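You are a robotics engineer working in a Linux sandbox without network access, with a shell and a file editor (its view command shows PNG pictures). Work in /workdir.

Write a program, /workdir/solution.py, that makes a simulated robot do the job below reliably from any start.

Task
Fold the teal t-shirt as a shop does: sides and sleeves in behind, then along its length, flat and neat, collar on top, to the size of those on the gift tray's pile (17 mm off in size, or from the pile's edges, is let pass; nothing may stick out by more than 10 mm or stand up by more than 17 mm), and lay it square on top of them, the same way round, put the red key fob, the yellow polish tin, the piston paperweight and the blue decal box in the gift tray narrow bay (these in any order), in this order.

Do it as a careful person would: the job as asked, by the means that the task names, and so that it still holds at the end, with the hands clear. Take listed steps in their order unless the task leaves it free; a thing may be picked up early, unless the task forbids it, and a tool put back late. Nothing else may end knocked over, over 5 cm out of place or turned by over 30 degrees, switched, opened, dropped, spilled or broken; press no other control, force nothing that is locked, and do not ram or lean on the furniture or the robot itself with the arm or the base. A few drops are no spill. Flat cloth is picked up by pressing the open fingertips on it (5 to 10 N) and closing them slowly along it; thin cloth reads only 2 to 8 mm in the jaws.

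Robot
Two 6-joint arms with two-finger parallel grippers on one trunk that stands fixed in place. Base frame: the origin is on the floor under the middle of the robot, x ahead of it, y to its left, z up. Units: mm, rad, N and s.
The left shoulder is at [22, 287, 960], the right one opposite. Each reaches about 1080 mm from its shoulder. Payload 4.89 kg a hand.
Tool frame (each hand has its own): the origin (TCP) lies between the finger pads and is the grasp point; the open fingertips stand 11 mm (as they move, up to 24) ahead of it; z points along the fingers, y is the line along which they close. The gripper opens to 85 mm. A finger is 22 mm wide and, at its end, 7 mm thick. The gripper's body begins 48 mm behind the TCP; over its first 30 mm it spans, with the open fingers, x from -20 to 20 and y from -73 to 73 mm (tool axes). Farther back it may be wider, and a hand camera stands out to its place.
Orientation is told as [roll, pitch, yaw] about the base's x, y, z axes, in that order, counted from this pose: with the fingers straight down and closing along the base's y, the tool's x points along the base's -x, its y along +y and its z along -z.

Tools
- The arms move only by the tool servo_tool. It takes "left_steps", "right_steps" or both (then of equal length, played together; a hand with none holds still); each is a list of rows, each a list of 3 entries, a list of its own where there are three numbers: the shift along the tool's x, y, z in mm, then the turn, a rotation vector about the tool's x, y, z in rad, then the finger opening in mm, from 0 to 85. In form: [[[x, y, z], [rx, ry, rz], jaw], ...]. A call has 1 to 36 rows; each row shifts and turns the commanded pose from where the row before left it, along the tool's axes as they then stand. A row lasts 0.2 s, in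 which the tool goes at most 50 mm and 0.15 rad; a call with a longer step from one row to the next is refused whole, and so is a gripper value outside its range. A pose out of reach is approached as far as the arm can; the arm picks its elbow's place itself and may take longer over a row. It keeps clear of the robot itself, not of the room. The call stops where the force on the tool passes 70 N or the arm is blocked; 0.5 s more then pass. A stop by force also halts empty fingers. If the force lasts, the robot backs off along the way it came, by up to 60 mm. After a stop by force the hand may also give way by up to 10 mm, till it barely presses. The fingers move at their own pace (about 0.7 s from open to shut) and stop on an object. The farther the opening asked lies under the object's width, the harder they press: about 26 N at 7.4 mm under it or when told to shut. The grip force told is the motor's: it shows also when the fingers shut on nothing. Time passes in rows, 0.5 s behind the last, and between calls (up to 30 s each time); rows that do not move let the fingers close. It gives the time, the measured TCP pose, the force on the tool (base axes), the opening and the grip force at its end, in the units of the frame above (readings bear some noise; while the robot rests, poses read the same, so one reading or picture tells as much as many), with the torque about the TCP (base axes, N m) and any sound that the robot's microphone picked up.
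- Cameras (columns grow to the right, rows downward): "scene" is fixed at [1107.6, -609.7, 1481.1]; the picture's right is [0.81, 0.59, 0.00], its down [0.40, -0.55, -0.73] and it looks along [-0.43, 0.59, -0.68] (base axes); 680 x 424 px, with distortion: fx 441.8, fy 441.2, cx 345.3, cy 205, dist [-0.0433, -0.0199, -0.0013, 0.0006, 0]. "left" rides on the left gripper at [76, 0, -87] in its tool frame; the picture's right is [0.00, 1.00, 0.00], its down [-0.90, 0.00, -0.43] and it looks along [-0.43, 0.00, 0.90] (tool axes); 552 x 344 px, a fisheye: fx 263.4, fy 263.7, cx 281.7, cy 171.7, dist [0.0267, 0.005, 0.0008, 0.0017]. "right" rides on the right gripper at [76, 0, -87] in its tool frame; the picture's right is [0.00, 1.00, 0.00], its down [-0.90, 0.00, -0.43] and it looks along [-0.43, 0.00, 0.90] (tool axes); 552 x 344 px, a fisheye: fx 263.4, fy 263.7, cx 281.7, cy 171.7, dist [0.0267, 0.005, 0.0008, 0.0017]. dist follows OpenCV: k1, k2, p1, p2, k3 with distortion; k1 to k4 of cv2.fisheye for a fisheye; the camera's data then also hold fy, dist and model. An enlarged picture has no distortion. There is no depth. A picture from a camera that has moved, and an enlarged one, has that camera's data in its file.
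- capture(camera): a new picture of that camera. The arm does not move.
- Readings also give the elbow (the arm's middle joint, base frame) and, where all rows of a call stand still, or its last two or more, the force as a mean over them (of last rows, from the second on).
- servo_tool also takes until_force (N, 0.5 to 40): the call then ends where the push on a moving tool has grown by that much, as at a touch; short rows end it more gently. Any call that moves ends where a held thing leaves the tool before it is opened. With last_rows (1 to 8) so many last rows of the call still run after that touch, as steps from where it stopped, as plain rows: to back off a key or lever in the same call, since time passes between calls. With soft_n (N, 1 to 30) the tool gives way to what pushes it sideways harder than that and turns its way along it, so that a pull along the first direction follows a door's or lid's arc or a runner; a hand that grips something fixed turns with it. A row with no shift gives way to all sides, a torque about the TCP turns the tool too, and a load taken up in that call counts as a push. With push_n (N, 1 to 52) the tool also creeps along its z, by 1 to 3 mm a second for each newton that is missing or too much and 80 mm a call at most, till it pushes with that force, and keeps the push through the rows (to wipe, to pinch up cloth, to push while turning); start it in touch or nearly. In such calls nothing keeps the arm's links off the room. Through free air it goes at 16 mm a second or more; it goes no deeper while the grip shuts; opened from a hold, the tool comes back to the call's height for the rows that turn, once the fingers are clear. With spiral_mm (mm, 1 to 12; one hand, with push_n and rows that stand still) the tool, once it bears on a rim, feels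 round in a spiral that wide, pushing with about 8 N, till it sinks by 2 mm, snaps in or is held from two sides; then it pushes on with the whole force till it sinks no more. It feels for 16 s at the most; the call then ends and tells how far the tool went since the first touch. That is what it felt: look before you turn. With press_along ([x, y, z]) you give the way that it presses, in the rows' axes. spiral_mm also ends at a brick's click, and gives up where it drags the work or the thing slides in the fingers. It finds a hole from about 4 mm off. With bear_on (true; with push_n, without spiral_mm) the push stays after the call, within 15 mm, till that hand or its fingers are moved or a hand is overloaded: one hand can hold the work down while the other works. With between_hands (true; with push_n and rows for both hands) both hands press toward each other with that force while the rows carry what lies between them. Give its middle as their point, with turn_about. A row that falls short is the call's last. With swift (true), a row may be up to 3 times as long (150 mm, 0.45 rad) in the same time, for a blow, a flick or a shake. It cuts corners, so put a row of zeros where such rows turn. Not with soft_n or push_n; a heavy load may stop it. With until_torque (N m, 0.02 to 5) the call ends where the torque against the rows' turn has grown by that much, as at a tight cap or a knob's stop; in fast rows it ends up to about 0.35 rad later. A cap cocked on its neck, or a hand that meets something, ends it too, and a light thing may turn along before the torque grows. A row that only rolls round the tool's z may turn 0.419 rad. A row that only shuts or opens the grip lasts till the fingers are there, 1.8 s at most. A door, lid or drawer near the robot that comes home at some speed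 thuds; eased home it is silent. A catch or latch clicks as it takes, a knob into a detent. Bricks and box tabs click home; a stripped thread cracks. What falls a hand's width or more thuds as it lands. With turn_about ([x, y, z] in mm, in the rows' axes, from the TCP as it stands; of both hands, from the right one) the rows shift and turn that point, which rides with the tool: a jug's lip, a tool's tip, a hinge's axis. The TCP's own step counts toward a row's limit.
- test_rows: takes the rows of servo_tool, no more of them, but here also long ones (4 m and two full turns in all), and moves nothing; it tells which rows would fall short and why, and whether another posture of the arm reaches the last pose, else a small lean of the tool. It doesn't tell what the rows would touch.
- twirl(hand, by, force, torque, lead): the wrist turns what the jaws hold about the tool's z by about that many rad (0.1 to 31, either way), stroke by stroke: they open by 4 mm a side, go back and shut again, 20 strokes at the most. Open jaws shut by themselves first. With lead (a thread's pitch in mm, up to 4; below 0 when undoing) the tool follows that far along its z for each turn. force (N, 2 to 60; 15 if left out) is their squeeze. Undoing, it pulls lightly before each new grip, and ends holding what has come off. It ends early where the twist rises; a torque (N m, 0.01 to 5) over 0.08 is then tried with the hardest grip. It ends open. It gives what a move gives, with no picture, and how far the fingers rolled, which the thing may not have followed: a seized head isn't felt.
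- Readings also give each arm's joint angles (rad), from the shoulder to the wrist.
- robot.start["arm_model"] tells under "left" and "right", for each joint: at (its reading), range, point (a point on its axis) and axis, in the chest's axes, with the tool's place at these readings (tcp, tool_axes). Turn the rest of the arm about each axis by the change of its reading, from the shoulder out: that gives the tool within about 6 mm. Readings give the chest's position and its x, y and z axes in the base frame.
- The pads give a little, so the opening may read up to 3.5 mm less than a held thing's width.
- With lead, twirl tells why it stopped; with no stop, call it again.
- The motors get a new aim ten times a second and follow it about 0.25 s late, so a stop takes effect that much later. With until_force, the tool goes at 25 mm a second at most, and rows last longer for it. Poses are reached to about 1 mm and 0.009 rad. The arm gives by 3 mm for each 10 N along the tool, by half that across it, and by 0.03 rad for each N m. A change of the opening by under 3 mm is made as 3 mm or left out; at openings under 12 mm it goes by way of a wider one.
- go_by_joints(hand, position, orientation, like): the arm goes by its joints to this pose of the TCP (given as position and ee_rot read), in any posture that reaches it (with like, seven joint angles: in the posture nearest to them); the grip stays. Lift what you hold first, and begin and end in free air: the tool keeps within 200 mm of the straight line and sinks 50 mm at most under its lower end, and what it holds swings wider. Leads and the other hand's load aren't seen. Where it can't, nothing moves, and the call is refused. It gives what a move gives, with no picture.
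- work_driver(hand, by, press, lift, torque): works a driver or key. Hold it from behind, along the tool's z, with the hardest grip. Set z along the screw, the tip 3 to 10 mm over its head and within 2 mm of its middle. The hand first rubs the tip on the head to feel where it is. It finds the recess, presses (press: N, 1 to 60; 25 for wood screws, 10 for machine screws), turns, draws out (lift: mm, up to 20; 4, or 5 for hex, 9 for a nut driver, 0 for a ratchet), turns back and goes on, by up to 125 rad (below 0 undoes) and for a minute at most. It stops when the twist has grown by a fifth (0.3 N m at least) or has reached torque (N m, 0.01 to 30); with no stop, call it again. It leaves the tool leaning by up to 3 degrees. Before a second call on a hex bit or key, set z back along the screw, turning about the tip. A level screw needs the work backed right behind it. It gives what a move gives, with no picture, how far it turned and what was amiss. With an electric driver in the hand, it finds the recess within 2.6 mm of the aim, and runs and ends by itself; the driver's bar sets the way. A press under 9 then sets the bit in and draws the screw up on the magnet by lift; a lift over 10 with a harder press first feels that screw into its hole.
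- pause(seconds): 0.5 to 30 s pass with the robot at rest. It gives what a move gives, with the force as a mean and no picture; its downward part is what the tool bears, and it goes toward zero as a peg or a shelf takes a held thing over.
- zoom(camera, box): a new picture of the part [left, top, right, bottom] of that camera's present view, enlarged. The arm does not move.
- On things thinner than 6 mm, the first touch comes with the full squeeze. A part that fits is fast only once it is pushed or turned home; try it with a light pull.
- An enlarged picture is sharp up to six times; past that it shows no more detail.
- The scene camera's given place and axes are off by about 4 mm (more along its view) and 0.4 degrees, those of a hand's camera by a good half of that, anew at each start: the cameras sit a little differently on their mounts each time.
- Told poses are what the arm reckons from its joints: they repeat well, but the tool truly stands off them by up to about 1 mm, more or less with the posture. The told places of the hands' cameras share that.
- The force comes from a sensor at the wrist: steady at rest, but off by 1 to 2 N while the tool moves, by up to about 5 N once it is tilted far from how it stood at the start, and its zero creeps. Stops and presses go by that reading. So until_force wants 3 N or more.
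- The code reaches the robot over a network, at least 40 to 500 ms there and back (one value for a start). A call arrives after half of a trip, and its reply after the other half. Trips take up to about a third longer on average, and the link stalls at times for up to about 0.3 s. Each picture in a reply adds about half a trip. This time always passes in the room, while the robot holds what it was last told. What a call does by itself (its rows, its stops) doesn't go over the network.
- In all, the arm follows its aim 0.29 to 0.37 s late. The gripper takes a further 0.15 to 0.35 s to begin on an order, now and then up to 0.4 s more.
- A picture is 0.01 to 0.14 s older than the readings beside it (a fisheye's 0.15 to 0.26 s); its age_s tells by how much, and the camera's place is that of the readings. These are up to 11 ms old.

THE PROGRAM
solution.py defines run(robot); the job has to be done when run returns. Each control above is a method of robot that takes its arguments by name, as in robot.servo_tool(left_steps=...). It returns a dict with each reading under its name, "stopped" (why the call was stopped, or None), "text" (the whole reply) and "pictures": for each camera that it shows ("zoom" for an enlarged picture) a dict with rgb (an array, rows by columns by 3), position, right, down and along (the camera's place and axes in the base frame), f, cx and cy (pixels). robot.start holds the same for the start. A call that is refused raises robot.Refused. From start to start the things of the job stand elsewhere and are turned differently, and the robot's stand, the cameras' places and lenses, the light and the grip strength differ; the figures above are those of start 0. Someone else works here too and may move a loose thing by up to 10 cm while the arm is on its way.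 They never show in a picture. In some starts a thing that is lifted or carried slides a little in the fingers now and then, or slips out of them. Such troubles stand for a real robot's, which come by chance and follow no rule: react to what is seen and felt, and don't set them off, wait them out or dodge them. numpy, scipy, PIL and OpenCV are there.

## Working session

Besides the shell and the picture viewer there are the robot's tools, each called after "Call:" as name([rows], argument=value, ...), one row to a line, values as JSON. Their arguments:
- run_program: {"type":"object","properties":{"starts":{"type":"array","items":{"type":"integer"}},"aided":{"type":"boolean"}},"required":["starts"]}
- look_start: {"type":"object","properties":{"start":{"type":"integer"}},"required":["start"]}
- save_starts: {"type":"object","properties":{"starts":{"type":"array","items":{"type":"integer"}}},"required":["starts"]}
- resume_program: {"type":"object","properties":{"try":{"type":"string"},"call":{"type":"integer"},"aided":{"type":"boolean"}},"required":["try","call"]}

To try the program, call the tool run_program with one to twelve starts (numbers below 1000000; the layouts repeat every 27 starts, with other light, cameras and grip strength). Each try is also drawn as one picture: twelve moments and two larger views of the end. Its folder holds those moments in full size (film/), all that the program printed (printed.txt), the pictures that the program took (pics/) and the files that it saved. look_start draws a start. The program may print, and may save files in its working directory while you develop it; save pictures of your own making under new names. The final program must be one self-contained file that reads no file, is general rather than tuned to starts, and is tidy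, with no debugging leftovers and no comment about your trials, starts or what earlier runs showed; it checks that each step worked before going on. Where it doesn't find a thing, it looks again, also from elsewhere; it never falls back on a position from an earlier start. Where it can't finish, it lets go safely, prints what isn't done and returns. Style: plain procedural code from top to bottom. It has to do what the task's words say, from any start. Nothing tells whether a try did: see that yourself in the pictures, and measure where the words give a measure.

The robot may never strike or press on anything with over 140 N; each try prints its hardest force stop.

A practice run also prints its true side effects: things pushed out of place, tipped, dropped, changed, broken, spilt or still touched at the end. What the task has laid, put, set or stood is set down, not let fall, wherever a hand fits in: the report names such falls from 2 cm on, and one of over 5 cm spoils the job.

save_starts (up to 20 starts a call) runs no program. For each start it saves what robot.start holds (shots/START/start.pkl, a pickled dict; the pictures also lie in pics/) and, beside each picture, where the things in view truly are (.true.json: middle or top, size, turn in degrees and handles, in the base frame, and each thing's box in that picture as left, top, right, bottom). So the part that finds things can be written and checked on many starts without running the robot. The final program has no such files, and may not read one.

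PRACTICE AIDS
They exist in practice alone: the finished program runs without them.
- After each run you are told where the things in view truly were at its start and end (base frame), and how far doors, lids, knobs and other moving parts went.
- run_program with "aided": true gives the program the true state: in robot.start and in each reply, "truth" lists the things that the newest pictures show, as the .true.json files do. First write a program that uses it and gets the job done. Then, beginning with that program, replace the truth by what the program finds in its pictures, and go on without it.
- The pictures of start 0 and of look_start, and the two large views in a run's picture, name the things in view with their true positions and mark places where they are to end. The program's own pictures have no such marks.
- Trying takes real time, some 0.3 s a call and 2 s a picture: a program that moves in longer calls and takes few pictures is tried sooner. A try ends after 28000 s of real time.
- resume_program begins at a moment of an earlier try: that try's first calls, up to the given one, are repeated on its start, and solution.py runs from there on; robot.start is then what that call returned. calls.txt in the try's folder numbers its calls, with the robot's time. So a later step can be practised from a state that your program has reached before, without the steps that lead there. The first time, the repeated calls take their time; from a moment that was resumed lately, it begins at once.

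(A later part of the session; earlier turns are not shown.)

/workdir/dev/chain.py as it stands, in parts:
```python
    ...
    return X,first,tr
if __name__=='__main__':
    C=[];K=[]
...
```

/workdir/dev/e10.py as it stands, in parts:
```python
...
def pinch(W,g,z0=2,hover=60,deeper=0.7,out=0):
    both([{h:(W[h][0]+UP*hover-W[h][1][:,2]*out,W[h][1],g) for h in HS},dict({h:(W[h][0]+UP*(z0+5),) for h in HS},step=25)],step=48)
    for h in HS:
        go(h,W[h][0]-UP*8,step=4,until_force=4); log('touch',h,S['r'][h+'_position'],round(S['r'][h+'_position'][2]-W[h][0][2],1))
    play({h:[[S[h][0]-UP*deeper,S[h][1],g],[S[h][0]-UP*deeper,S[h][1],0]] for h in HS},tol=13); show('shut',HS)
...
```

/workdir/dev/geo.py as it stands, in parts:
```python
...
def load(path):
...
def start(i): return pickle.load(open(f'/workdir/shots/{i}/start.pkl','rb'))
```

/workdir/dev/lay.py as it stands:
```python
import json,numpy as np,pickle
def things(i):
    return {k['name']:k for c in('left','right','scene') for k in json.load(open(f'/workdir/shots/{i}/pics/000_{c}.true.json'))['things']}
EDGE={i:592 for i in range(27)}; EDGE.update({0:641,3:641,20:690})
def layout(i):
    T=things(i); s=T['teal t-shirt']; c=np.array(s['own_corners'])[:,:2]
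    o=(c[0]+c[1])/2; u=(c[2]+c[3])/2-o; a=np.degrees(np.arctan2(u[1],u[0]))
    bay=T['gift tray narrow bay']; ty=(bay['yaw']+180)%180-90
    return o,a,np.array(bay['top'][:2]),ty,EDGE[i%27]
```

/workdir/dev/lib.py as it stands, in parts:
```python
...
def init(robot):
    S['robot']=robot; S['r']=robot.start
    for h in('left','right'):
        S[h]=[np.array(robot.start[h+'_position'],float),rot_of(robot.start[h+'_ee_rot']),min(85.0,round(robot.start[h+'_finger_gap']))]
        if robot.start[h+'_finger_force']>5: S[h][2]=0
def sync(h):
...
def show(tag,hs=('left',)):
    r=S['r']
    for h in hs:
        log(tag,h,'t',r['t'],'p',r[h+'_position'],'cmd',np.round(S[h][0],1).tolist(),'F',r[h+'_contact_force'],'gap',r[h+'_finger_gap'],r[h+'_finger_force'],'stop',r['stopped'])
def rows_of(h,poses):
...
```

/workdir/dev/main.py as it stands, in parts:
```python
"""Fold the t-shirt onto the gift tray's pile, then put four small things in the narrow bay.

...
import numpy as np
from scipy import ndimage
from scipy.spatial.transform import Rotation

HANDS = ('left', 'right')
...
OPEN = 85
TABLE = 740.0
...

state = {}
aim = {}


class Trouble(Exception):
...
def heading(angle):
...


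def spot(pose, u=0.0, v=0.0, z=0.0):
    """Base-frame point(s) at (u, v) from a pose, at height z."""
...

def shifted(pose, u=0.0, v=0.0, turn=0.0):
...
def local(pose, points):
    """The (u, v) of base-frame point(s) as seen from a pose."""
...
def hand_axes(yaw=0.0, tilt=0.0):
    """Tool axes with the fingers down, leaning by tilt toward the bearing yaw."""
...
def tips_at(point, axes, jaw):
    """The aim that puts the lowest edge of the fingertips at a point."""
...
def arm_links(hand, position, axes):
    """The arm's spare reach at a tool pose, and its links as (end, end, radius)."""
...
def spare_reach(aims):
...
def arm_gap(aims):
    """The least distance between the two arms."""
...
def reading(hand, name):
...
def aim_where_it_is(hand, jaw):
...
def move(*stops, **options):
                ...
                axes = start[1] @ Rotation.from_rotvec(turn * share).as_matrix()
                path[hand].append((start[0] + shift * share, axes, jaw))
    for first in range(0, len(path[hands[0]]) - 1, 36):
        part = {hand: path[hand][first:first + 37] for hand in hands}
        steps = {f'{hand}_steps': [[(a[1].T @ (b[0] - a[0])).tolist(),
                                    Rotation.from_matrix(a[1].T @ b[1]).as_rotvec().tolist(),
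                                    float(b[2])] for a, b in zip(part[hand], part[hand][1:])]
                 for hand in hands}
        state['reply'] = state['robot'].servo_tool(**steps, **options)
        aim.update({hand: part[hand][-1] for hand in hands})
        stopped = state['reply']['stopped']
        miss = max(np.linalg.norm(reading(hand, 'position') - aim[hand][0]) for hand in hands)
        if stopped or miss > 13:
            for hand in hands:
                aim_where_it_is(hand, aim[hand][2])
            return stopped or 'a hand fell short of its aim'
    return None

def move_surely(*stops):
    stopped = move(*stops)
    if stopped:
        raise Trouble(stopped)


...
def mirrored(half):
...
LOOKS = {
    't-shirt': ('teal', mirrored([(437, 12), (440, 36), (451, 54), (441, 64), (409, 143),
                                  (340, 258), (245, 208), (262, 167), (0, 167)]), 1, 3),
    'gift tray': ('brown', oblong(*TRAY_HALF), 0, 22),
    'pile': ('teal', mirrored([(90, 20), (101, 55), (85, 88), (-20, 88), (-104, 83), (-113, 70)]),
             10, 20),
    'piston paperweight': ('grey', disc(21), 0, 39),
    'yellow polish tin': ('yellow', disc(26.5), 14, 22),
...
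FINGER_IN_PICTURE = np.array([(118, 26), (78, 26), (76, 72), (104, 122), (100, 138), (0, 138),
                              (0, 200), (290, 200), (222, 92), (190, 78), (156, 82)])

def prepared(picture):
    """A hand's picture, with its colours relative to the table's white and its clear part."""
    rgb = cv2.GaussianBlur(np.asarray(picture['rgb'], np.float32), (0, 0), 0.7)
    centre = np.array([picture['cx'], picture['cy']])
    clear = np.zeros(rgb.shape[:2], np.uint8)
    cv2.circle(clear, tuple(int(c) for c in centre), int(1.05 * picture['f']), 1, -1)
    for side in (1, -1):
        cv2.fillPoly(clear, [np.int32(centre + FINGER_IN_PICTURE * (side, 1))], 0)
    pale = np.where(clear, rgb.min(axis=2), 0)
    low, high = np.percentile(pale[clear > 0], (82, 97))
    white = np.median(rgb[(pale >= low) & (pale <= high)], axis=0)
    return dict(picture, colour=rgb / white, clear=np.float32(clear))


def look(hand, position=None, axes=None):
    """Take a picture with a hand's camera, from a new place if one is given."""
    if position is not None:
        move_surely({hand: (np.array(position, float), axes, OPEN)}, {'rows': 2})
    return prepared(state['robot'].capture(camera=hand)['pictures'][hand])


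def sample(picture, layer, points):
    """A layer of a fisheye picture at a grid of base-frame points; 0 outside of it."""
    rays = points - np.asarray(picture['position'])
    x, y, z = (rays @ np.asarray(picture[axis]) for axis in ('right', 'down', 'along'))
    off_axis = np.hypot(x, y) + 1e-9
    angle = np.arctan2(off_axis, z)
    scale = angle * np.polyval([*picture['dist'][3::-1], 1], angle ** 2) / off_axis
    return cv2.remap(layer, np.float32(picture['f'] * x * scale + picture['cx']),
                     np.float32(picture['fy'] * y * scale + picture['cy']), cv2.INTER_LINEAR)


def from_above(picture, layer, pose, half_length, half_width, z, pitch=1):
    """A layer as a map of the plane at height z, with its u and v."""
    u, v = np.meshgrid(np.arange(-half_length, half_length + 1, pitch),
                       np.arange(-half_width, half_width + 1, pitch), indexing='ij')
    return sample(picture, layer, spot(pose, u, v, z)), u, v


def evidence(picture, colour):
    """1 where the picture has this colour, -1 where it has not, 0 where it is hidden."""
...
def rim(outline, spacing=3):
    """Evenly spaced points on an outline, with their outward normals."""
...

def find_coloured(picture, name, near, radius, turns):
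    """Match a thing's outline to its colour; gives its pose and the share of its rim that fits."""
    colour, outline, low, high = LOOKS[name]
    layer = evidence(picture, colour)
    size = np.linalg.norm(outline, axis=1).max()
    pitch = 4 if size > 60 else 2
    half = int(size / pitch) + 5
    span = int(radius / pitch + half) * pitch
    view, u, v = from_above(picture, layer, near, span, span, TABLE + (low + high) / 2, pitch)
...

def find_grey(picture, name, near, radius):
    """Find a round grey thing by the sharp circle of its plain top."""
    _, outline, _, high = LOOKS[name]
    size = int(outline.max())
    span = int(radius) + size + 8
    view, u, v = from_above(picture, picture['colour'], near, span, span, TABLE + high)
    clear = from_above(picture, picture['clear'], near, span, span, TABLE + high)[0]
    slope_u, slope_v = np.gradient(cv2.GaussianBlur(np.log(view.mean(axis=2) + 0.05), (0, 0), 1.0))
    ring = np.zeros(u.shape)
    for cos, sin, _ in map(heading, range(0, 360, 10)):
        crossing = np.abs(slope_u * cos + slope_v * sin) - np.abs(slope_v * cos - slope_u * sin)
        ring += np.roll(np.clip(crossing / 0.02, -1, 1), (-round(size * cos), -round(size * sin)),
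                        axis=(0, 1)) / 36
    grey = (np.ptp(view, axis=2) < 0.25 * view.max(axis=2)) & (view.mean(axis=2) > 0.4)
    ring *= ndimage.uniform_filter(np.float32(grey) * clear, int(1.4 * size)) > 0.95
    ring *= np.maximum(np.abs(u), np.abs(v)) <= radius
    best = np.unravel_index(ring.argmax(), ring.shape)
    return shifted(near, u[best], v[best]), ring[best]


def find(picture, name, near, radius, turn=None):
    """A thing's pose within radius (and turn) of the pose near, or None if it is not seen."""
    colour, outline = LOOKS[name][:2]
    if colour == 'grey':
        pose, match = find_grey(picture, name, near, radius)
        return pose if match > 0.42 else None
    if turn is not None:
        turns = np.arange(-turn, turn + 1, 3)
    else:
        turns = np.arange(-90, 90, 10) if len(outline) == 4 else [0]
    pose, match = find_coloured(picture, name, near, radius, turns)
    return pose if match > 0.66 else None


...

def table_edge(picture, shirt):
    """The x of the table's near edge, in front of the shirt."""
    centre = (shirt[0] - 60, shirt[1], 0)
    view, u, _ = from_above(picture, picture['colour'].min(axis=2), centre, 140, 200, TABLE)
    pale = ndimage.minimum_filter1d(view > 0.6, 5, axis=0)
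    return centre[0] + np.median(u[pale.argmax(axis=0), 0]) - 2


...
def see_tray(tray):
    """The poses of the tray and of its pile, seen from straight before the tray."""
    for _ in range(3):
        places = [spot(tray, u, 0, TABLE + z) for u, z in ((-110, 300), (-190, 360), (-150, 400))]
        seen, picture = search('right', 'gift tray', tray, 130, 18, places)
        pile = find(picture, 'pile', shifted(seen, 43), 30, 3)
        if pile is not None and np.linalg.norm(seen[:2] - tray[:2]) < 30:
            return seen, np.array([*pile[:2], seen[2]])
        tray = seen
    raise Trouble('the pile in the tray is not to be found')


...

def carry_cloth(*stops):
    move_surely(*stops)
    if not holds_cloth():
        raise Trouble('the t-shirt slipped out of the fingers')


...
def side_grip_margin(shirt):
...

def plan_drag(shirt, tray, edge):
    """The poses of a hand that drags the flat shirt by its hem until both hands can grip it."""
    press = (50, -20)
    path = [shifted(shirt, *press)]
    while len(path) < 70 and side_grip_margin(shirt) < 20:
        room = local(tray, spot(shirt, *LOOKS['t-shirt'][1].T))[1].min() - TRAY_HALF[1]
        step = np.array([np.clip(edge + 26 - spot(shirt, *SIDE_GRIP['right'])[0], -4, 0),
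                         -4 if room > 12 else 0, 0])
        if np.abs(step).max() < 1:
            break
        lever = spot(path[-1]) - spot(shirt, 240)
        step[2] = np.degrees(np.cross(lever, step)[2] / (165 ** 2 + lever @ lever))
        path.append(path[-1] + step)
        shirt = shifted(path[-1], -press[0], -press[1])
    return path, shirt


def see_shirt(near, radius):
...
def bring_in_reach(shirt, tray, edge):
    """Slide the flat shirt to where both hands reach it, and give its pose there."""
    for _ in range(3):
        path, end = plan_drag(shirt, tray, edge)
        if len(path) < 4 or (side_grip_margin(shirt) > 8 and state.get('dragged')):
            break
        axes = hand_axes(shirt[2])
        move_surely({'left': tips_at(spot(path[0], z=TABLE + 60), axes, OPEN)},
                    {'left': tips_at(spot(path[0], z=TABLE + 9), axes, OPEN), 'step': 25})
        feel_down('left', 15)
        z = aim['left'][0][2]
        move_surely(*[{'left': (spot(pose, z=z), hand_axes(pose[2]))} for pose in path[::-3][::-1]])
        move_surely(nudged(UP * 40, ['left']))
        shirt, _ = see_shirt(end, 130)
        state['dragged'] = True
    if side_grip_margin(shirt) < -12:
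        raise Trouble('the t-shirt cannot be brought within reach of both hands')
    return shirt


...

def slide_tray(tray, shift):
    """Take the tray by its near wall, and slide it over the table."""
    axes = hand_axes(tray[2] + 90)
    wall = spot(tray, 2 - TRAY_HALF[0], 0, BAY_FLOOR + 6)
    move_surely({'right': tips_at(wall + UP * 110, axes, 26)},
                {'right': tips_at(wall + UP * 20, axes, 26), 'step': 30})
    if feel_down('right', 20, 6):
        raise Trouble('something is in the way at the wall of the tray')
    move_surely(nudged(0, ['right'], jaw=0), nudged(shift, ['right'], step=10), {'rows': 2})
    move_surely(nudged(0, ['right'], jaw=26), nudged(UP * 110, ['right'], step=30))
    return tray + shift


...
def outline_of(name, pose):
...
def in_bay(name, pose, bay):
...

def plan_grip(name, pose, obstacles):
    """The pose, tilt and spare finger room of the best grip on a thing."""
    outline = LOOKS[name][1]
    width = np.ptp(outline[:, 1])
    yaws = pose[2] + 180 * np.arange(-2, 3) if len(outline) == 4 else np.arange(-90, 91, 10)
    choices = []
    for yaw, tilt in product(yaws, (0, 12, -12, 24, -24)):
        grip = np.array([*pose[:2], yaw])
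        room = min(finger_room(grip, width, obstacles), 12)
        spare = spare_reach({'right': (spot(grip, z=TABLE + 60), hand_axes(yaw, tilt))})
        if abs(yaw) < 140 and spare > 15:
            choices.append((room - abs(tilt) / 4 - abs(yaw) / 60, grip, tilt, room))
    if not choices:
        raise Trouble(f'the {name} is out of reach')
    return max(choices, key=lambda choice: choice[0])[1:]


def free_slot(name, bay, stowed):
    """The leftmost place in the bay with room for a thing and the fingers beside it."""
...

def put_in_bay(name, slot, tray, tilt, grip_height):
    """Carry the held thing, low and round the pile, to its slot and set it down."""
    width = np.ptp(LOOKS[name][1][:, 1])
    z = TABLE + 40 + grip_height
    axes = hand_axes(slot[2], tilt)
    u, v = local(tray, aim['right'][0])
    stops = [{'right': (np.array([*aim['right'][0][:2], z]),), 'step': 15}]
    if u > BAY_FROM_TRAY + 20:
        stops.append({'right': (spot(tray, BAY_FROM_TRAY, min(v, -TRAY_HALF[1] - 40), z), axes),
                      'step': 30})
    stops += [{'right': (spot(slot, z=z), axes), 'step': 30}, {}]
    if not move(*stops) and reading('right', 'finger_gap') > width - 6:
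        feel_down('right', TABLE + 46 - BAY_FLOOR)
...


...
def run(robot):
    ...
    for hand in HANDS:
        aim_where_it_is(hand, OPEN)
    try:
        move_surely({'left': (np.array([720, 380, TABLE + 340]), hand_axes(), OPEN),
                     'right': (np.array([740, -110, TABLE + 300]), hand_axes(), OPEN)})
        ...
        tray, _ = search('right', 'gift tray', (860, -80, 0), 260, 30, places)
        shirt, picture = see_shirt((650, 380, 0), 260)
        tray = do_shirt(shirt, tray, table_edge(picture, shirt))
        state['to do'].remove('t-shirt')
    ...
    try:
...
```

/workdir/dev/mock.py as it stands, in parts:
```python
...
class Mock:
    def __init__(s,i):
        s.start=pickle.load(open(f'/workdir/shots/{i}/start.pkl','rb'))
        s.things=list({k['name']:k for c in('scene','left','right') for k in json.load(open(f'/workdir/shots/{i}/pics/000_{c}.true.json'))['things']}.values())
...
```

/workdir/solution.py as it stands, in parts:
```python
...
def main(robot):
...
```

```bash
cd /workdir/dev; python3 - <<'EOF'
s=open('main.py').read()
def sub(a,b,n=1):
    global s
    assert s.count(a)>=1,a
    s=s.replace(a,b) if n==0 else s.replace(a,b,n)
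def between(a,b,new):
    global s
    i=s.index(a); j=s.index(b,i); s=s[:i]+new+s[j:]
sub("from scipy import ndimage\n","from scipy import ndimage, optimize\n")
sub("state = {}\naim = {}\n","state = {}\naim = {}\nmount_error = {}\n")
between("    't-shirt': ('teal'","    'gift tray'","""    't-shirt': ('teal', mirrored([(431, 12), (434, 36), (446, 54), (436, 64), (404, 142),
                                  (340, 258), (248, 207), (262, 166.5), (-1.5, 166.5)]), 1, 3),
""")
between("    'pile': ('teal'","    'piston paperweight': (","""    'pile': ('teal', mirrored([(89, 20), (100, 50), (80, 87), (-20, 88), (-102, 83), (-113, 55)]),
             10, 20),
""")
between("def prepared(picture)","def from_above",'''def prepared(picture):
    """A hand's picture, with its colours relative to the table's white and its clear part."""
    rgb = cv2.GaussianBlur(np.asarray(picture['rgb'], np.float32), (0, 0), 0.7)
    centre = np.array([picture['cx'], picture['cy']])
    clear = np.zeros(rgb.shape[:2], np.uint8)
    cv2.circle(clear, tuple(int(c) for c in centre), int(1.05 * picture['f']), 1, -1)
    for side in (1, -1):
        cv2.fillPoly(clear, [np.int32(centre + FINGER_IN_PICTURE * (side, 1))], 0)
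    pale = np.where(clear, rgb.min(axis=2), 0)
    low, high = np.percentile(pale[clear > 0], (82, 97))
    white = np.median(rgb[(pale >= low) & (pale <= high)], axis=0)
    axes = np.column_stack([picture['right'], picture['down'], picture['along']])
    return dict(picture, colour=rgb / white, clear=np.float32(clear), axes=axes)


def remounted(picture, error):
    """A picture whose camera is shifted along and turned about its own axes."""
    turn = Rotation.from_rotvec(np.radians(error[3:6])).as_matrix()
    return dict(picture, position=picture['position'] + picture['axes'] @ error[:3],
                axes=picture['axes'] @ turn)


def look(hand, position, axes):
    """Take a hand to a place, let it come to rest, and take a picture with its camera."""
    move_surely({hand: (np.array(position, float), axes, OPEN)}, {'rows': 2})
    picture = prepared(state['robot'].capture(camera=hand)['pictures'][hand])
    return remounted(picture, mount_error[hand])


def sample(picture, layer, points):
    """A layer of a fisheye picture at a grid of base-frame points; 0 outside of it."""
    x, y, z = np.moveaxis((points - picture['position']) @ picture['axes'], -1, 0)
    off_axis = np.hypot(x, y) + 1e-9
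    angle = np.arctan2(off_axis, z)
    scale = angle * np.polyval([*picture['dist'][3::-1], 1], angle ** 2) / off_axis
    return cv2.remap(layer, np.float32(picture['f'] * x * scale + picture['cx']),
                     np.float32(picture['fy'] * y * scale + picture['cy']), cv2.INTER_LINEAR)


''')
between("def find_coloured","def find_grey",'''def trace_rim(picture, name, pose):
    """Where a coloured thing's rim is seen close to its outline at a pose.

    Gives the points of the outline that have such a rim, their normals, the base-frame points
    seen, and the share of the visible outline that they make up.
    """
    colour, outline, low, high = LOOKS[name]
    band = 12 if np.abs(outline).max() > 60 else 6
    points, normals = rim(outline, band / 2)
    edge, out = spot(pose, *points.T), spot((0, 0, pose[2]), *normals.T)
    facing = ((picture['position'] - edge) * out).sum(axis=1) > 0
    edge[:, 2] = TABLE + np.where(facing, low, high)
    across = edge + np.multiply.outer(np.linspace(-band, band, 25)[1::2], out)
    values = sample(picture, evidence(picture, colour), across)
    visible = sample(picture, picture['clear'], across).min(axis=0) > 0.9
    fits = visible & (values[0] > 0) & (values[-1] < 0)
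    seen = edge + out * band * values.mean(axis=0)[:, None]
    return points[fits], normals[fits], seen[fits], fits.sum() / max(visible.sum(), 0.7 * len(fits))


def outside_by(pose, points, normals, seen):
    return ((np.column_stack(local(pose, seen)) - points) * normals).sum(axis=1)


def find_coloured(picture, name, near, radius, turns):
    """Match a thing's outline to its colour: over the whole area first, then to its rim."""
    colour, outline, low, high = LOOKS[name]
    size = np.linalg.norm(outline, axis=1).max()
    pitch = 4 if size > 60 else 2
    half = int(size / pitch) + 5
    span = int(radius / pitch + half) * pitch
    view, u, v = from_above(picture, evidence(picture, colour), near, span, span,
                            TABLE + (low + high) / 2, pitch)
    best, pose = -np.inf, None
    for turn in turns:
        inside = np.zeros((2 * half + 1, 2 * half + 1), np.uint8)
        corners = spot((0, 0, turn), *outline.T)[:, 1::-1] / pitch + half
        cv2.fillPoly(inside, [np.int32(np.round(corners * 16))], 1, shift=4)
        inner = inside - cv2.erode(inside, np.ones((7, 7)))
        outer = cv2.dilate(inside, np.ones((7, 7))) - inside
        match = cv2.matchTemplate(view, np.float32(inner / inner.sum() - outer / outer.sum()),
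                                  cv2.TM_CCORR)
        i, j = np.unravel_index(match.argmax(), match.shape)
        if match[i, j] > best:
            best, pose = match[i, j], shifted(near, u[i + half, 0], v[0, j + half], turn)
    for _ in range(4):
        points, normals, seen, share = trace_rim(picture, name, pose)
        levers = points[:, 0] * normals[:, 1] - points[:, 1] * normals[:, 0]
        effects = np.column_stack([normals, levers / size, np.ones(len(points))])
        step = np.linalg.solve(effects.T @ effects + np.eye(4),
                               effects.T @ outside_by(pose, points, normals, seen))
        pose = shifted(pose, step[0], step[1], np.degrees(step[2] / size))
    return pose, share


''')
sub("return pose if match > 0.42 else None","return pose if match > 0.46 else None")
sub("return pose if match > 0.66 else None","return pose if match > 0.68 else None")
sub("def table_edge(",'''def calibrate(hand, name, near):
    """Find out how a hand's camera sits on its mount, from three views of one large thing."""
    place = aim[hand][0]
    views = []
    for yaw in (0, 70, -70):
        picture = look(hand, place + 90 * (heading(0) - heading(yaw)) * (-0.5, 1, 0), hand_axes(yaw))
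        pose = find(picture, name, near, 130, 18)
        if pose is None or np.linalg.norm(pose[:2] - near[:2]) > 30:
            return
        views.append((picture, *trace_rim(picture, name, pose)[:3]))

    def misfit(guess):
        misses = [guess[:6] / (3, 3, 5, 0.3, 0.3, 0.3)]
        for picture, points, normals, seen in views:
            true = remounted(picture, guess)
            rays = (seen - picture['position']) @ picture['axes'] @ true['axes'].T
            seen = true['position'] + rays * (seen[:, 2:] - true['position'][2]) / rays[:, 2:]
            misses.append((outside_by(near + guess[6:9], points, normals, seen) - guess[9]) / 3)
        return np.concatenate(misses)

    fit = optimize.least_squares(misfit, np.zeros(10))
    if np.std(fit.fun) < 0.8 and np.abs(fit.fun[:6]).max() < 4:
        mount_error[hand] = fit.x[:6]


def table_edge(''')
sub("""    for _ in range(3):
        path, end = plan_drag(shirt, tray, edge)
        if len(path) < 4 or (side_grip_margin(shirt) > 8 and state.get('dragged')):""","""    for attempt in range(3):
        path, end = plan_drag(shirt, tray, edge)
        if len(path) < 4 or (attempt and side_grip_margin(shirt) > 8):""")
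sub("        state['dragged'] = True\n","")
sub("""        aim_where_it_is(hand, OPEN)
    try:""","""        aim_where_it_is(hand, OPEN)
        mount_error[hand] = np.zeros(6)
    try:""")
sub("""        shirt, picture = see_shirt((650, 380, 0), 260)
""","""        calibrate('right', 'gift tray', tray)
        shirt, _ = see_shirt((650, 380, 0), 260)
        calibrate('left', 't-shirt', shirt)
        shirt, picture = see_shirt(shirt, 130)
""")
open('main.py','w').write(s)
EOF
python3 tp.py 013 | cut -c1-170
cat > mock2.py <<'EOF'
import sys,pickle,numpy as np
from scipy.spatial.transform import Rotation as Rot
from lay import layout,things
import main as M
D=np.diag([-1.,1,-1])
class Mock:
    class Refused(Exception): pass
    def __init__(s,i):
        s.start=pickle.load(open(f'/workdir/shots/{i}/start.pkl','rb')); s.t=0; s.n=0; s.worst=[]; s.held=None; s.notes=[]
        s.st={h:[np.array(s.start[h+'_position']),Rot.from_euler('xyz',s.start[h+'_ee_rot']).as_matrix()@D,85] for h in M.HANDS}
        o,a,B,ty,s.E=layout(i); T=things(i)
        s.P={'t-shirt':np.array([*o,a]),'gift tray':M.shifted((*B,ty),155)}
        for n in M.SMALL_THINGS: s.P[n]=np.array([*T[n]['centre'][:2],(T[n]['yaw']+180)%180-90])
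    def rep(s,stop=None):
        r=dict(t=s.t,stopped=stop,text='',pictures=s.start['pictures'])
        for h,(p,R,j) in s.st.items():
            r[h+'_position']=p.round(1).tolist(); r[h+'_ee_rot']=Rot.from_matrix(R@D.T).as_euler('xyz').tolist()
            r[h+'_contact_force']=[0,0,0]; r[h+'_finger_gap']=j+9 if 15<j<50 else max(j,4); r[h+'_finger_force']=0
        return r
    def capture(s,**k): return s.rep()
    zoom=pause=capture
    def servo_tool(s,left_steps=None,right_steps=None,until_force=None,**k):
        st={'left':left_steps,'right':right_steps}; s.n+=1; m=[999,999,999]; stop=None; yw=0
        for i in range(len(left_steps or right_steps)):
            for h in st:
                if st[h]:
                    d,w,j=st[h][i]; assert np.linalg.norm(d)<=50.01 and np.linalg.norm(w)<=.1501 and 0<=j<=85,(d,w,j)
                    p,R,_=s.st[h]; s.st[h]=[p+R@d,R@Rot.from_rotvec(w).as_matrix(),j]
                    if until_force and (p+R@d-M.tips_at(np.zeros(3),R,j)[0])[2]<743: stop='touch'
            s.t+=.2
            m=np.minimum(m,[M.spare_reach({h:s.st[h]}) for h in st]+[M.arm_gap(s.st)])
            if stop: break
        f=sys._getframe(); names=[]
        while f: names.append(f.f_code.co_name); f=f.f_back
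        s.t+=.7; s.worst.append(('/'.join([n for n in names if n not in('servo_tool','move','move_surely','carry_cloth','f')][:2]),*np.round(m).astype(int).tolist()))
        return s.rep(stop)
def find(picture,name,near,radius,turn=None):
    if name=='pile': return M.shifted(m.P['gift tray'],43)
    return m.P[name].copy()
M.find=find; M.table_edge=lambda *a:m.E+2
M.prepared=lambda p:p; M.remounted=lambda p,e:p
M.trace_rim=lambda *a:(0,0,0,0)
class O: least_squares=staticmethod(lambda *a:type('F',(),dict(fun=np.zeros(9),x=np.zeros(10))))
M.optimize=O
def wrap(name,after):
    g=getattr(M,name)
    def f(*a,**k): r=g(*a,**k); return after(r,*a)
    setattr(M,name,f)
def dragged(r,*a):
    if len(r[0])>=4: m.P['t-shirt']=r[1]
    return r
wrap('plan_drag',dragged)
def slid(r,tray,shift,*a):
    m.P['gift tray']=r; m.notes.append(('slide',np.round(shift[:2]).tolist()))
    gap=min(np.maximum(np.abs(M.local(r,M.outline_of(n,m.P[n]))[0])-202,np.abs(M.local(r,M.outline_of(n,m.P[n]))[1])-140).min() for n in M.SMALL_THINGS)
    m.notes.append(('itemgap',round(gap),'edge',round(M.outline_of('gift tray',r)[:,0].min()-m.E))); return r
wrap('slide_tray',slid)
def put(r,name,slot,*a): m.P[name]=slot; return r
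wrap('put_in_bay',put)
def gr(r,name,*a): m.notes.append((name[:3],round(r[0][2]),r[1],round(r[2]))); return r
wrap('plan_grip',gr)
def see_strip(crease):
    M.look('left',M.spot(crease,z=M.TABLE+320),M.hand_axes(crease[2])); return crease
M.see_strip=see_strip
M.cloth_from_above=lambda *a:(np.ones((2,2),bool),np.array([[-114,-114],[114,114]]),np.array([[-94,94],[-94,94]]))
if __name__=='__main__':
  for i in sys.argv[1:]:
    m=Mock(int(i)); M.run(m)
    print(i,'t',round(m.t),'calls',m.n,[w for w in m.worst if min(w[1:3])<13 or w[3]<30],m.notes)
EOF
python3 mock2.py $(seq 0 26)
```

```text
013_start1 shirt [2.1, -0.6, -0.2] 0.99 E 5 tray [3.8, -4.2, -0.3] 1.0 pile [5.3, -2.8, -0.2] 1.0 p 5.2 0.88 y 5.5 1.0 b 6.3 1.0 0 r 7.1 0.88 0 1.0
013_start11 shirt [-0.9, -0.2, -0.2] 0.99 E 2 tray [0.3, 0.7, 0.2] 1.0 pile [0.8, 1.3, -0.5] 1.0 p 1.5 0.72 y 0.5 1.0 b 0.5 0.94 0 r 3.3 0.92 -1 1.0
013_start13 shirt [-2.0, 1.0, -0.2] 0.99 E 1 tray [0.6, -0.6, -0.2] 1.0 pile [0.6, 1.4, -0.0] 1.0 p 2.2 0.89 y 0.9 1.0 b 0.2 1.0 0 r 3.5 0.94 0 1.0
013_start14 shirt [-0.8, -0.1, -0.3] 1.0 E 1 tray [4.8, 0.6, 0.1] 1.0 pile [5.8, 1.7, -0.5] 1.0 p 2.0 0.83 y 3.2 1.0 b 4.6 0.98 1 r 0.8 0.92 0 0.9
013_start2 shirt [-1.4, -1.8, -0.2] 0.99 E 1 tray [-2.6, -2.1, 0.2] 0.99 pile [-2.1, -0.3, 0.1] 1.0 p 3.3 0.68 y 3.1 1.0 b 3.8 0.98 0 r 7.0 0.92 0 1.0
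013_start20 shirt [-0.7, -3.2, -0.1] 1.0 E 1 tray [-3.3, -4.4, 0.0] 0.99 pile [-3.4, -3.3, 0.0] 1.0 p 3.5 0.59 y 4.5 1.0 b 3.6 0.98 1 r 6.3 0.8 0 0.9
013_start27 shirt [1.2, -1.2, 0.1] 0.98 E 1 tray [0.3, -1.2, 0.4] 1.0 pile [0.9, 0.4, 0.1] 1.0 p 1.9 0.63 y 2.2 1.0 b 2.5 1.0 1 r 3.3 0.88 1 0.9
013_start3 shirt [0.3, -2.3, 0.0] 1.0 E 3 tray [0.5, 1.1, 0.1] 0.99 pile [0.2, 2.8, 0.1] 1.0 p 2.2 0.54 y 2.1 1.0 b 1.1 0.95 0 r 7.7 0.67 1 0.9
013_start5 shirt [-2.2, 2.3, -0.1] 0.98 E 3 tray [-5.2, -4.2, 0.0] 0.99 pile [-3.6, -2.7, 0.0] 1.0 p 6.8 0.91 y 7.4 1.0 b 6.9 0.98 0 r 11.1 0.91 0 0.9
013_start6 shirt [-0.8, -2.5, -0.1] 0.99 E 2 tray [-6.9, -6.3, -0.3] 0.98 pile [-7.3, -5.6, -1.7] 1.0 p 8.2 0.67 y 7.3 0.99 b 7.5 0.94 0 r 103.2 0.0 81 0.9
013_start7 shirt [1.4, -2.5, -0.1] 0.99 E 3 tray [-8.5, -0.4, -0.3] 0.99 pile [-7.8, 0.0, -1.0] 1.0 p 7.6 0.81 y 6.5 1.0 b 7.9 0.95 0 r 11.7 0.81 1 1.0
013_start8 shirt [-3.0, -2.7, -0.3] 0.96 E 2 tray [-1.8, -3.8, -0.4] 1.0 pile [-0.2, -3.2, -1.1] 1.0 p 6.2 0.82 y 3.2 1.0 b 4.0 0.98 -1 r 7.1 0.74 -1 0.9
0 t 219 calls 85 [] [('slide', [-14.0, 5.0]), ('itemgap', 55, 'edge', 27), ('slide', [14.0, -5.0]), ('itemgap', 51, 'edge', 41), ('pis', 0, 0, 12), ('yel', 0, 0, 12), ('blu', 73, 0, 12), ('red', 26, 0, 12)]
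1 t 197 calls 76 [] [('pis', 0, 0, 12), ('yel', 0, 0, 12), ('blu', 26, 0, 12), ('red', 47, 0, 12)]
2 t 218 calls 85 [] [('slide', [-23.0, 7.0]), ('itemgap', 48, 'edge', 74), ('slide', [23.0, -7.0]), ('itemgap', 41, 'edge', 97), ('pis', 0, 0, 12), ('yel', 0, 0, 12), ('blu', -51, 0, 12), ('red', -85, 0, 12)]
3 t 220 calls 85 [('fold_sides/do_shirt', 108, 6, 80), ('look/search', 119, 6, 296), ('look/search', 348, 6, 413)] [('slide', [-80.0, 26.0]), ('itemgap', 68, 'edge', 32), ('slide', [80.0, -26.0]), ('itemgap', 46, 'edge', 112), ('pis', 0, 0, 12), ('yel', 0, 0, 12), ('blu', -36, 0, 12), ('red', 37, 0, 12)]
4 t 215 calls 85 [] [('slide', [-25.0, 9.0]), ('itemgap', 81, 'edge', 88), ('slide', [25.0, -9.0]), ('itemgap', 74, 'edge', 113), ('pis', 0, 0, 12), ('yel', 0, 0, 12), ('blu', 18, 0, 12), ('red', -19, 0, 12)]
5 t 196 calls 76 [] [('pis', 0, 0, 12), ('yel', 0, 0, 12), ('blu', 49, 0, 12), ('red', -16, 0, 12)]
6 t 212 calls 84 [('fold_sides/do_shirt', 166, -26, 58), ('look/search', 166, -26, 194), ('slide_tray/do_shirt', 166, -15, 169), ('look/search', 166, -11, 162), ('look/see_strip', 166, -11, 182), ('fold_onto_pile/do_shirt', 185, 6, 190), ('look/search', 348, -26, 257), ('look/survey', 348, -2, 330), ('put_in_bay/stow', 348, 6, 190), ('feel_down/put_in_bay', 348, 6, 190), ('put_in_bay/stow', 348, 3, 188)] [('slide', [-23.0, 6.0]), ('itemgap', 54, 'edge', 101), ('slide', [23.0, -6.0]), ('itemgap', 53, 'edge', 124), ('pis', 0, 0, 12), ('yel', 0, 0, 12), ('blu', -13, 0, 12), ('red', 9, 0, 12)]
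7 t 196 calls 76 [] [('pis', 0, 0, 12), ('yel', 0, 0, 12), ('blu', -13, 0, 12), ('red', 25, 0, 12)]
8 t 202 calls 76 [] [('pis', 0, 0, 12), ('yel', 0, 0, 12), ('blu', -77, 0, 12), ('red', -88, 0, 12)]
9 t 217 calls 85 [] [('slide', [-14.0, 4.0]), ('itemgap', 50, 'edge', 99), ('slide', [14.0, -4.0]), ('itemgap', 47, 'edge', 113), ('pis', 0, 0, 12), ('yel', 0, 0, 12), ('blu', -38, 0, 12), ('red', -46, 0, 12)]
10 t 213 calls 85 [] [('slide', [-20.0, 5.0]), ('itemgap', 40, 'edge', 64), ('slide', [20.0, -5.0]), ('itemgap', 35, 'edge', 84), ('pis', 0, 0, 12), ('yel', 0, 0, 12), ('blu', -21, 0, 12), ('red', -3, 0, 12)]
11 t 195 calls 76 [('look/search', 348, 12, 335)] [('pis', 0, 0, 12), ('yel', 0, 0, 12), ('blu', -43, 0, 12), ('red', 25, 0, 12)]
12 t 194 calls 76 [] [('pis', 0, 0, 12), ('yel', 0, 0, 12), ('blu', 3, 0, 12), ('red', 21, 0, 12)]
13 t 220 calls 85 [] [('slide', [-75.0, 30.0]), ('itemgap', 17, 'edge', 38), ('slide', [75.0, -30.0]), ('itemgap', 32, 'edge', 113), ('pis', 0, 0, 12), ('yel', 0, 0, 12), ('blu', 20, 0, 12), ('red', 77, 0, 12)]
14 t 198 calls 76 [] [('pis', 0, 0, 12), ('yel', 0, 0, 12), ('blu', 33, 0, 12), ('red', -1, 0, 12)]
15 t 197 calls 76 [] [('pis', 0, 0, 12), ('yel', 0, 0, 12), ('blu', -13, 0, 12), ('red', -3, 0, 12)]
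16 t 194 calls 76 [] [('pis', 0, 0, 12), ('yel', 0, 0, 12), ('blu', 23, 0, 12), ('red', -8, 0, 12)]
17 t 217 calls 85 [] [('slide', [-29.0, 8.0]), ('itemgap', 32, 'edge', 108), ('slide', [29.0, -8.0]), ('itemgap', 24, 'edge', 137), ('pis', 0, 0, 12), ('yel', 0, 0, 12), ('blu', 28, 0, 12), ('red', -74, 0, 12)]
18 t 199 calls 76 [] [('pis', 0, 0, 12), ('yel', 0, 0, 12), ('blu', -67, 0, 12), ('red', -5, 0, 12)]
19 t 198 calls 76 [] [('pis', 0, 0, 12), ('yel', 0, 0, 12), ('blu', 44, 0, 12), ('red', -5, 0, 12)]
20 t 221 calls 85 [('fold_sides/do_shirt', 108, 2, 76), ('look/search', 119, 2, 255), ('look/search', 348, 2, 382)] [('slide', [-39.0, 6.0]), ('itemgap', 56, 'edge', 5), ('slide', [39.0, -6.0]), ('itemgap', 46, 'edge', 44), ('pis', 0, 0, 12), ('yel', 0, 0, 12), ('blu', 87, 0, 12), ('red', -48, 0, 12)]
21 t 201 calls 76 [] [('pis', 0, 0, 12), ('yel', 0, 0, 12), ('blu', -52, 0, 12), ('red', 82, 0, 12)]
22 t 215 calls 85 [] [('slide', [-19.0, 8.0]), ('itemgap', 67, 'edge', 67), ('slide', [19.0, -8.0]), ('itemgap', 62, 'edge', 86), ('pis', 0, 0, 12), ('yel', 0, 0, 12), ('blu', 9, 0, 12), ('red', 32, 0, 12)]
23 t 198 calls 76 [] [('pis', 0, 0, 12), ('yel', 0, 0, 12), ('blu', -64, 0, 12), ('red', -5, 0, 12)]
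24 t 197 calls 76 [] [('pis', 0, 0, 12), ('yel', 0, 0, 12), ('blu', -4, 0, 12), ('red', -31, 0, 12)]
25 t 197 calls 76 [('look/search', 348, 11, 330)] [('pis', 0, 0, 12), ('yel', 0, 0, 12), ('blu', -60, 0, 12), ('red', -24, 0, 12)]
26 t 193 calls 76 [] [('pis', 0, 0, 12), ('yel', 0, 0, 12), ('blu', 0, 0, 12), ('red', 6, 0, 12)]
```

```bash
cd /workdir/dev; cat > ed.py <<'EOF'
class Ed:
    def __init__(s,p='/workdir/dev/main.py'): s.p=p; s.s=open(p).read()
    def sub(s,a,b):
        assert s.s.count(a)==1,(s.s.count(a),a); s.s=s.s.replace(a,b)
    def between(s,a,b,new):
        assert s.s.count(a)==1,(s.s.count(a),a)
        i=s.s.index(a); j=s.s.index(b,i+1); s.s=s.s[:i]+new+s.s[j:]
    def save(s): compile(s.s,'m','exec'); open(s.p,'w').write(s.s)
EOF
python3 - <<'EOF'
from ed import Ed
e=Ed()
e.sub('''def arm_gap(aims):''','''def drawn_in(hand, position, axes):
    """The aim of an open hand at a position, or as much nearer as the arm needs."""
    position = np.array(position, float)
    while arm_links(hand, position, axes)[0] < 22:
        position[0] -= 5
    return position, axes, OPEN


def arm_gap(aims):''')
e.sub("move_surely({hand: (np.array(position, float), axes, OPEN)}, {'rows': 2})","move_surely({hand: drawn_in(hand, position, axes)}, {'rows': 2})")
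e.sub("""                {'left': (spot(crease, -pull, 0, TABLE + 320), hand_axes(crease[2]), OPEN),
                 'right': (spot(tray, -110, 0, TABLE + 300), hand_axes(), OPEN)})""","""                {'left': drawn_in('left', spot(crease, -pull, 0, TABLE + 320), hand_axes(crease[2])),
                 'right': drawn_in('right', spot(tray, -110, 0, TABLE + 300), hand_axes())})""")
e.sub("""            above = spot((*things[name][:2], 0), -10, 0, TABLE + 150)
            while spare_reach({'right': (above, hand_axes())}) < 20:
                above[0] -= 10
            picture = look('right', above, hand_axes())
""","""            picture = look('right', (things[name][0] - 10, things[name][1], TABLE + 150), hand_axes())
""")
e.sub("def plan_grip(name, pose, obstacles):","def plan_grip(name, pose, slot, obstacles):")
e.sub("""        spare = spare_reach({'right': (spot(grip, z=TABLE + 60), hand_axes(yaw, tilt))})
""","""        spare = min(spare_reach({'right': (spot(at, z=TABLE + 60), hand_axes(at[2], tilt))})
                    for at in (grip, slot))
""")
e.sub("""        grip, tilt, room = plan_grip(name, pose, obstacles)
""","""        slot = free_slot(name, bay, {other: at for other, at in others.items()
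                                     if in_bay(other, at, bay)})
        grip, tilt, room = plan_grip(name, pose, slot, obstacles)
""")
e.sub("""            stowed = {other: at for other, at in others.items() if in_bay(other, at, bay)}
            put_in_bay(name, free_slot(name, bay, stowed), tray, tilt, grip_height)
""","""            put_in_bay(name, slot, tray, tilt, grip_height)
""")
e.save()
EOF
python3 mock2.py 3 6 11 20 25
cat > wrap.py <<'EOF'


# ================================================================ DEV LOGGING
import os, time, traceback
_LOG = open('log.txt', 'w')
def _r(x):
    if isinstance(x, dict): return {k: _r(v) for k, v in x.items()} if 'rgb' not in x else 'pic'
    if isinstance(x, (list, tuple)): return [_r(v) for v in x][:6]
    if isinstance(x, np.ndarray): return np.round(x.astype(float), 1).tolist() if x.size < 8 else '.'
    if isinstance(x, (float, np.floating)): return round(float(x), 2)
    return x
def log(*a): print(round(state['reply']['t']), *map(_r, a), file=_LOG, flush=True)
_T = {}
class _Spy:
    def __init__(s, robot): s.robot = robot; s.start = robot.start; s.Refused = robot.Refused; s.n = 0; s.pics = {'left': 0, 'right': 0, 'scene': 0, 'zoom': 0}
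    def __getattr__(s, name):
        def call(**k):
            r = getattr(s.robot, name)(**k); s.n += 1
            t = r.get('truth') or []
            for th in (t['things'] if isinstance(t, dict) else t): _T[th['name']] = th
            if name == 'capture': s.pics[k['camera']] += 1; log('  pic', k['camera'], s.pics[k['camera']], 'call', s.n)
            if r['stopped'] and 'as much as was asked' not in r['stopped']: log('STOP', s.n, r['stopped'][:160])
            if 'ound' in r['text'].replace('round', '').replace('found', ''): log('SOUND', r['text'][-200:])
            return r
        return call
def _truth_pose(name):
    if name == 't-shirt' and 'teal t-shirt' in _T:
        c = np.array(_T['teal t-shirt']['own_corners'])[:, :2]; o = (c[0] + c[1]) / 2; u = (c[2] + c[3]) / 2 - o
        return np.array([*o, np.degrees(np.arctan2(u[1], u[0]))])
    if name in ('gift tray', 'pile') and 'gift tray narrow bay' in _T:
        b = _T['gift tray narrow bay']; return shifted((*b['top'][:2], (b['yaw'] + 180) % 180 - 90), 155 if name != 'pile' else 198)
    if name in _T: return np.array([*_T[name]['centre'][:2], (_T[name]['yaw'] + 180) % 180 - 90])
def _wrap(name, after):
    inner = globals()[name]
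    def outer(*a, **k):
        r = inner(*a, **k); after(r, *a); return r
    globals()[name] = outer
def _found(r, picture, name, *a):
    t = _truth_pose(name); log('find', name[:6], r[0], round(float(r[1]), 2), 'err', None if t is None else r[0] - t)
_wrap('find_coloured', _found); _wrap('find_grey', _found)
_wrap('calibrate', lambda r, hand, *a: log('calib', hand, np.round(mount_error[hand], 2).tolist()))
_wrap('feel_down', lambda r, hand, *a: log('feel', hand, r, reading(hand, 'position'), reading(hand, 'contact_force')))
_wrap('holds_cloth', lambda r: log('gaps', [reading(h, 'finger_gap') for h in HANDS], 'call', state['robot'].n))
def _shirt(tag):
    def after(r, *a): log(tag, r, 'call', state['robot'].n, {k: v for k, v in _T.get('teal t-shirt', {}).items() if k in ('top_z', 'own_corners', 'neck', 'corners')})
    return after
for _n in ('see_strip', 'check_shirt'): _wrap(_n, _shirt(_n))
for _n in ('table_edge', 'bring_in_reach', 'fold_sides', 'see_tray', 'slide_tray', 'fold_onto_pile', 'pat_flat', 'survey', 'plan_grip', 'free_slot', 'pick_up', 'put_in_bay', 'stow'):
    _wrap(_n, lambda r, *a, n=_n: log(n, r, 'call', state['robot'].n, 'gap', reading('right', 'finger_gap')))
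def _cloth(r, picture, pose, hl, hw, z):
    cloth, u, v = r
    log('cloth u', u[cloth].min(), u[cloth].max(), 'v', v[cloth].min(), v[cloth].max(), 'widths', *[int(w) for w in cloth.sum(axis=1)[np.linspace(*np.flatnonzero(cloth.any(axis=1))[[12, -35]], 8).astype(int)]])
_wrap('cloth_from_above', _cloth)
_run = run
def run(robot):
    spy = _Spy(robot)
    try: _run(spy)
    except Exception: log(traceback.format_exc()); raise
    log('END')
    if robot.start.get('truth'):
        spy.capture(camera='scene'); log({k: {a: b for a, b in v.items() if a not in ('name', 'box', 'size')} for k, v in _T.items()})
EOF
cat > mk2.sh <<'EOF'
#!/bin/bash
cd /workdir/dev; cat main.py "$@" > ../solution.py; python3 -m py_compile ../solution.py; rm -rf ../__pycache__
EOF
chmod +x mk2.sh; ./mk2.sh wrap.py
```

```text
3 t 220 calls 85 [] [('slide', [-80.0, 26.0]), ('itemgap', 68, 'edge', 32), ('slide', [80.0, -26.0]), ('itemgap', 46, 'edge', 112), ('pis', 0, 0, 12), ('yel', 0, 0, 12), ('blu', -36, 0, 12), ('red', 37, 0, 12)]
6 t 212 calls 84 [] [('slide', [-23.0, 6.0]), ('itemgap', 54, 'edge', 101), ('slide', [23.0, -6.0]), ('itemgap', 53, 'edge', 124), ('pis', 0, 12, 12), ('yel', 0, 0, 12), ('blu', -13, 0, 12), ('red', 9, 0, 12)]
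11 t 195 calls 76 [('look/search', 348, 12, 335)] [('pis', 0, 0, 12), ('yel', 0, 0, 12), ('blu', -43, 0, 12), ('red', 25, 0, 12)]
20 t 221 calls 85 [] [('slide', [-39.0, 6.0]), ('itemgap', 56, 'edge', 5), ('slide', [39.0, -6.0]), ('itemgap', 46, 'edge', 44), ('pis', 0, 0, 12), ('yel', 0, 0, 12), ('blu', 87, 0, 12), ('red', -48, 0, 12)]
25 t 197 calls 76 [('look/search', 348, 11, 330)] [('pis', 0, 0, 12), ('yel', 0, 0, 12), ('blu', -60, 0, 12), ('red', -24, 0, 12)]
```

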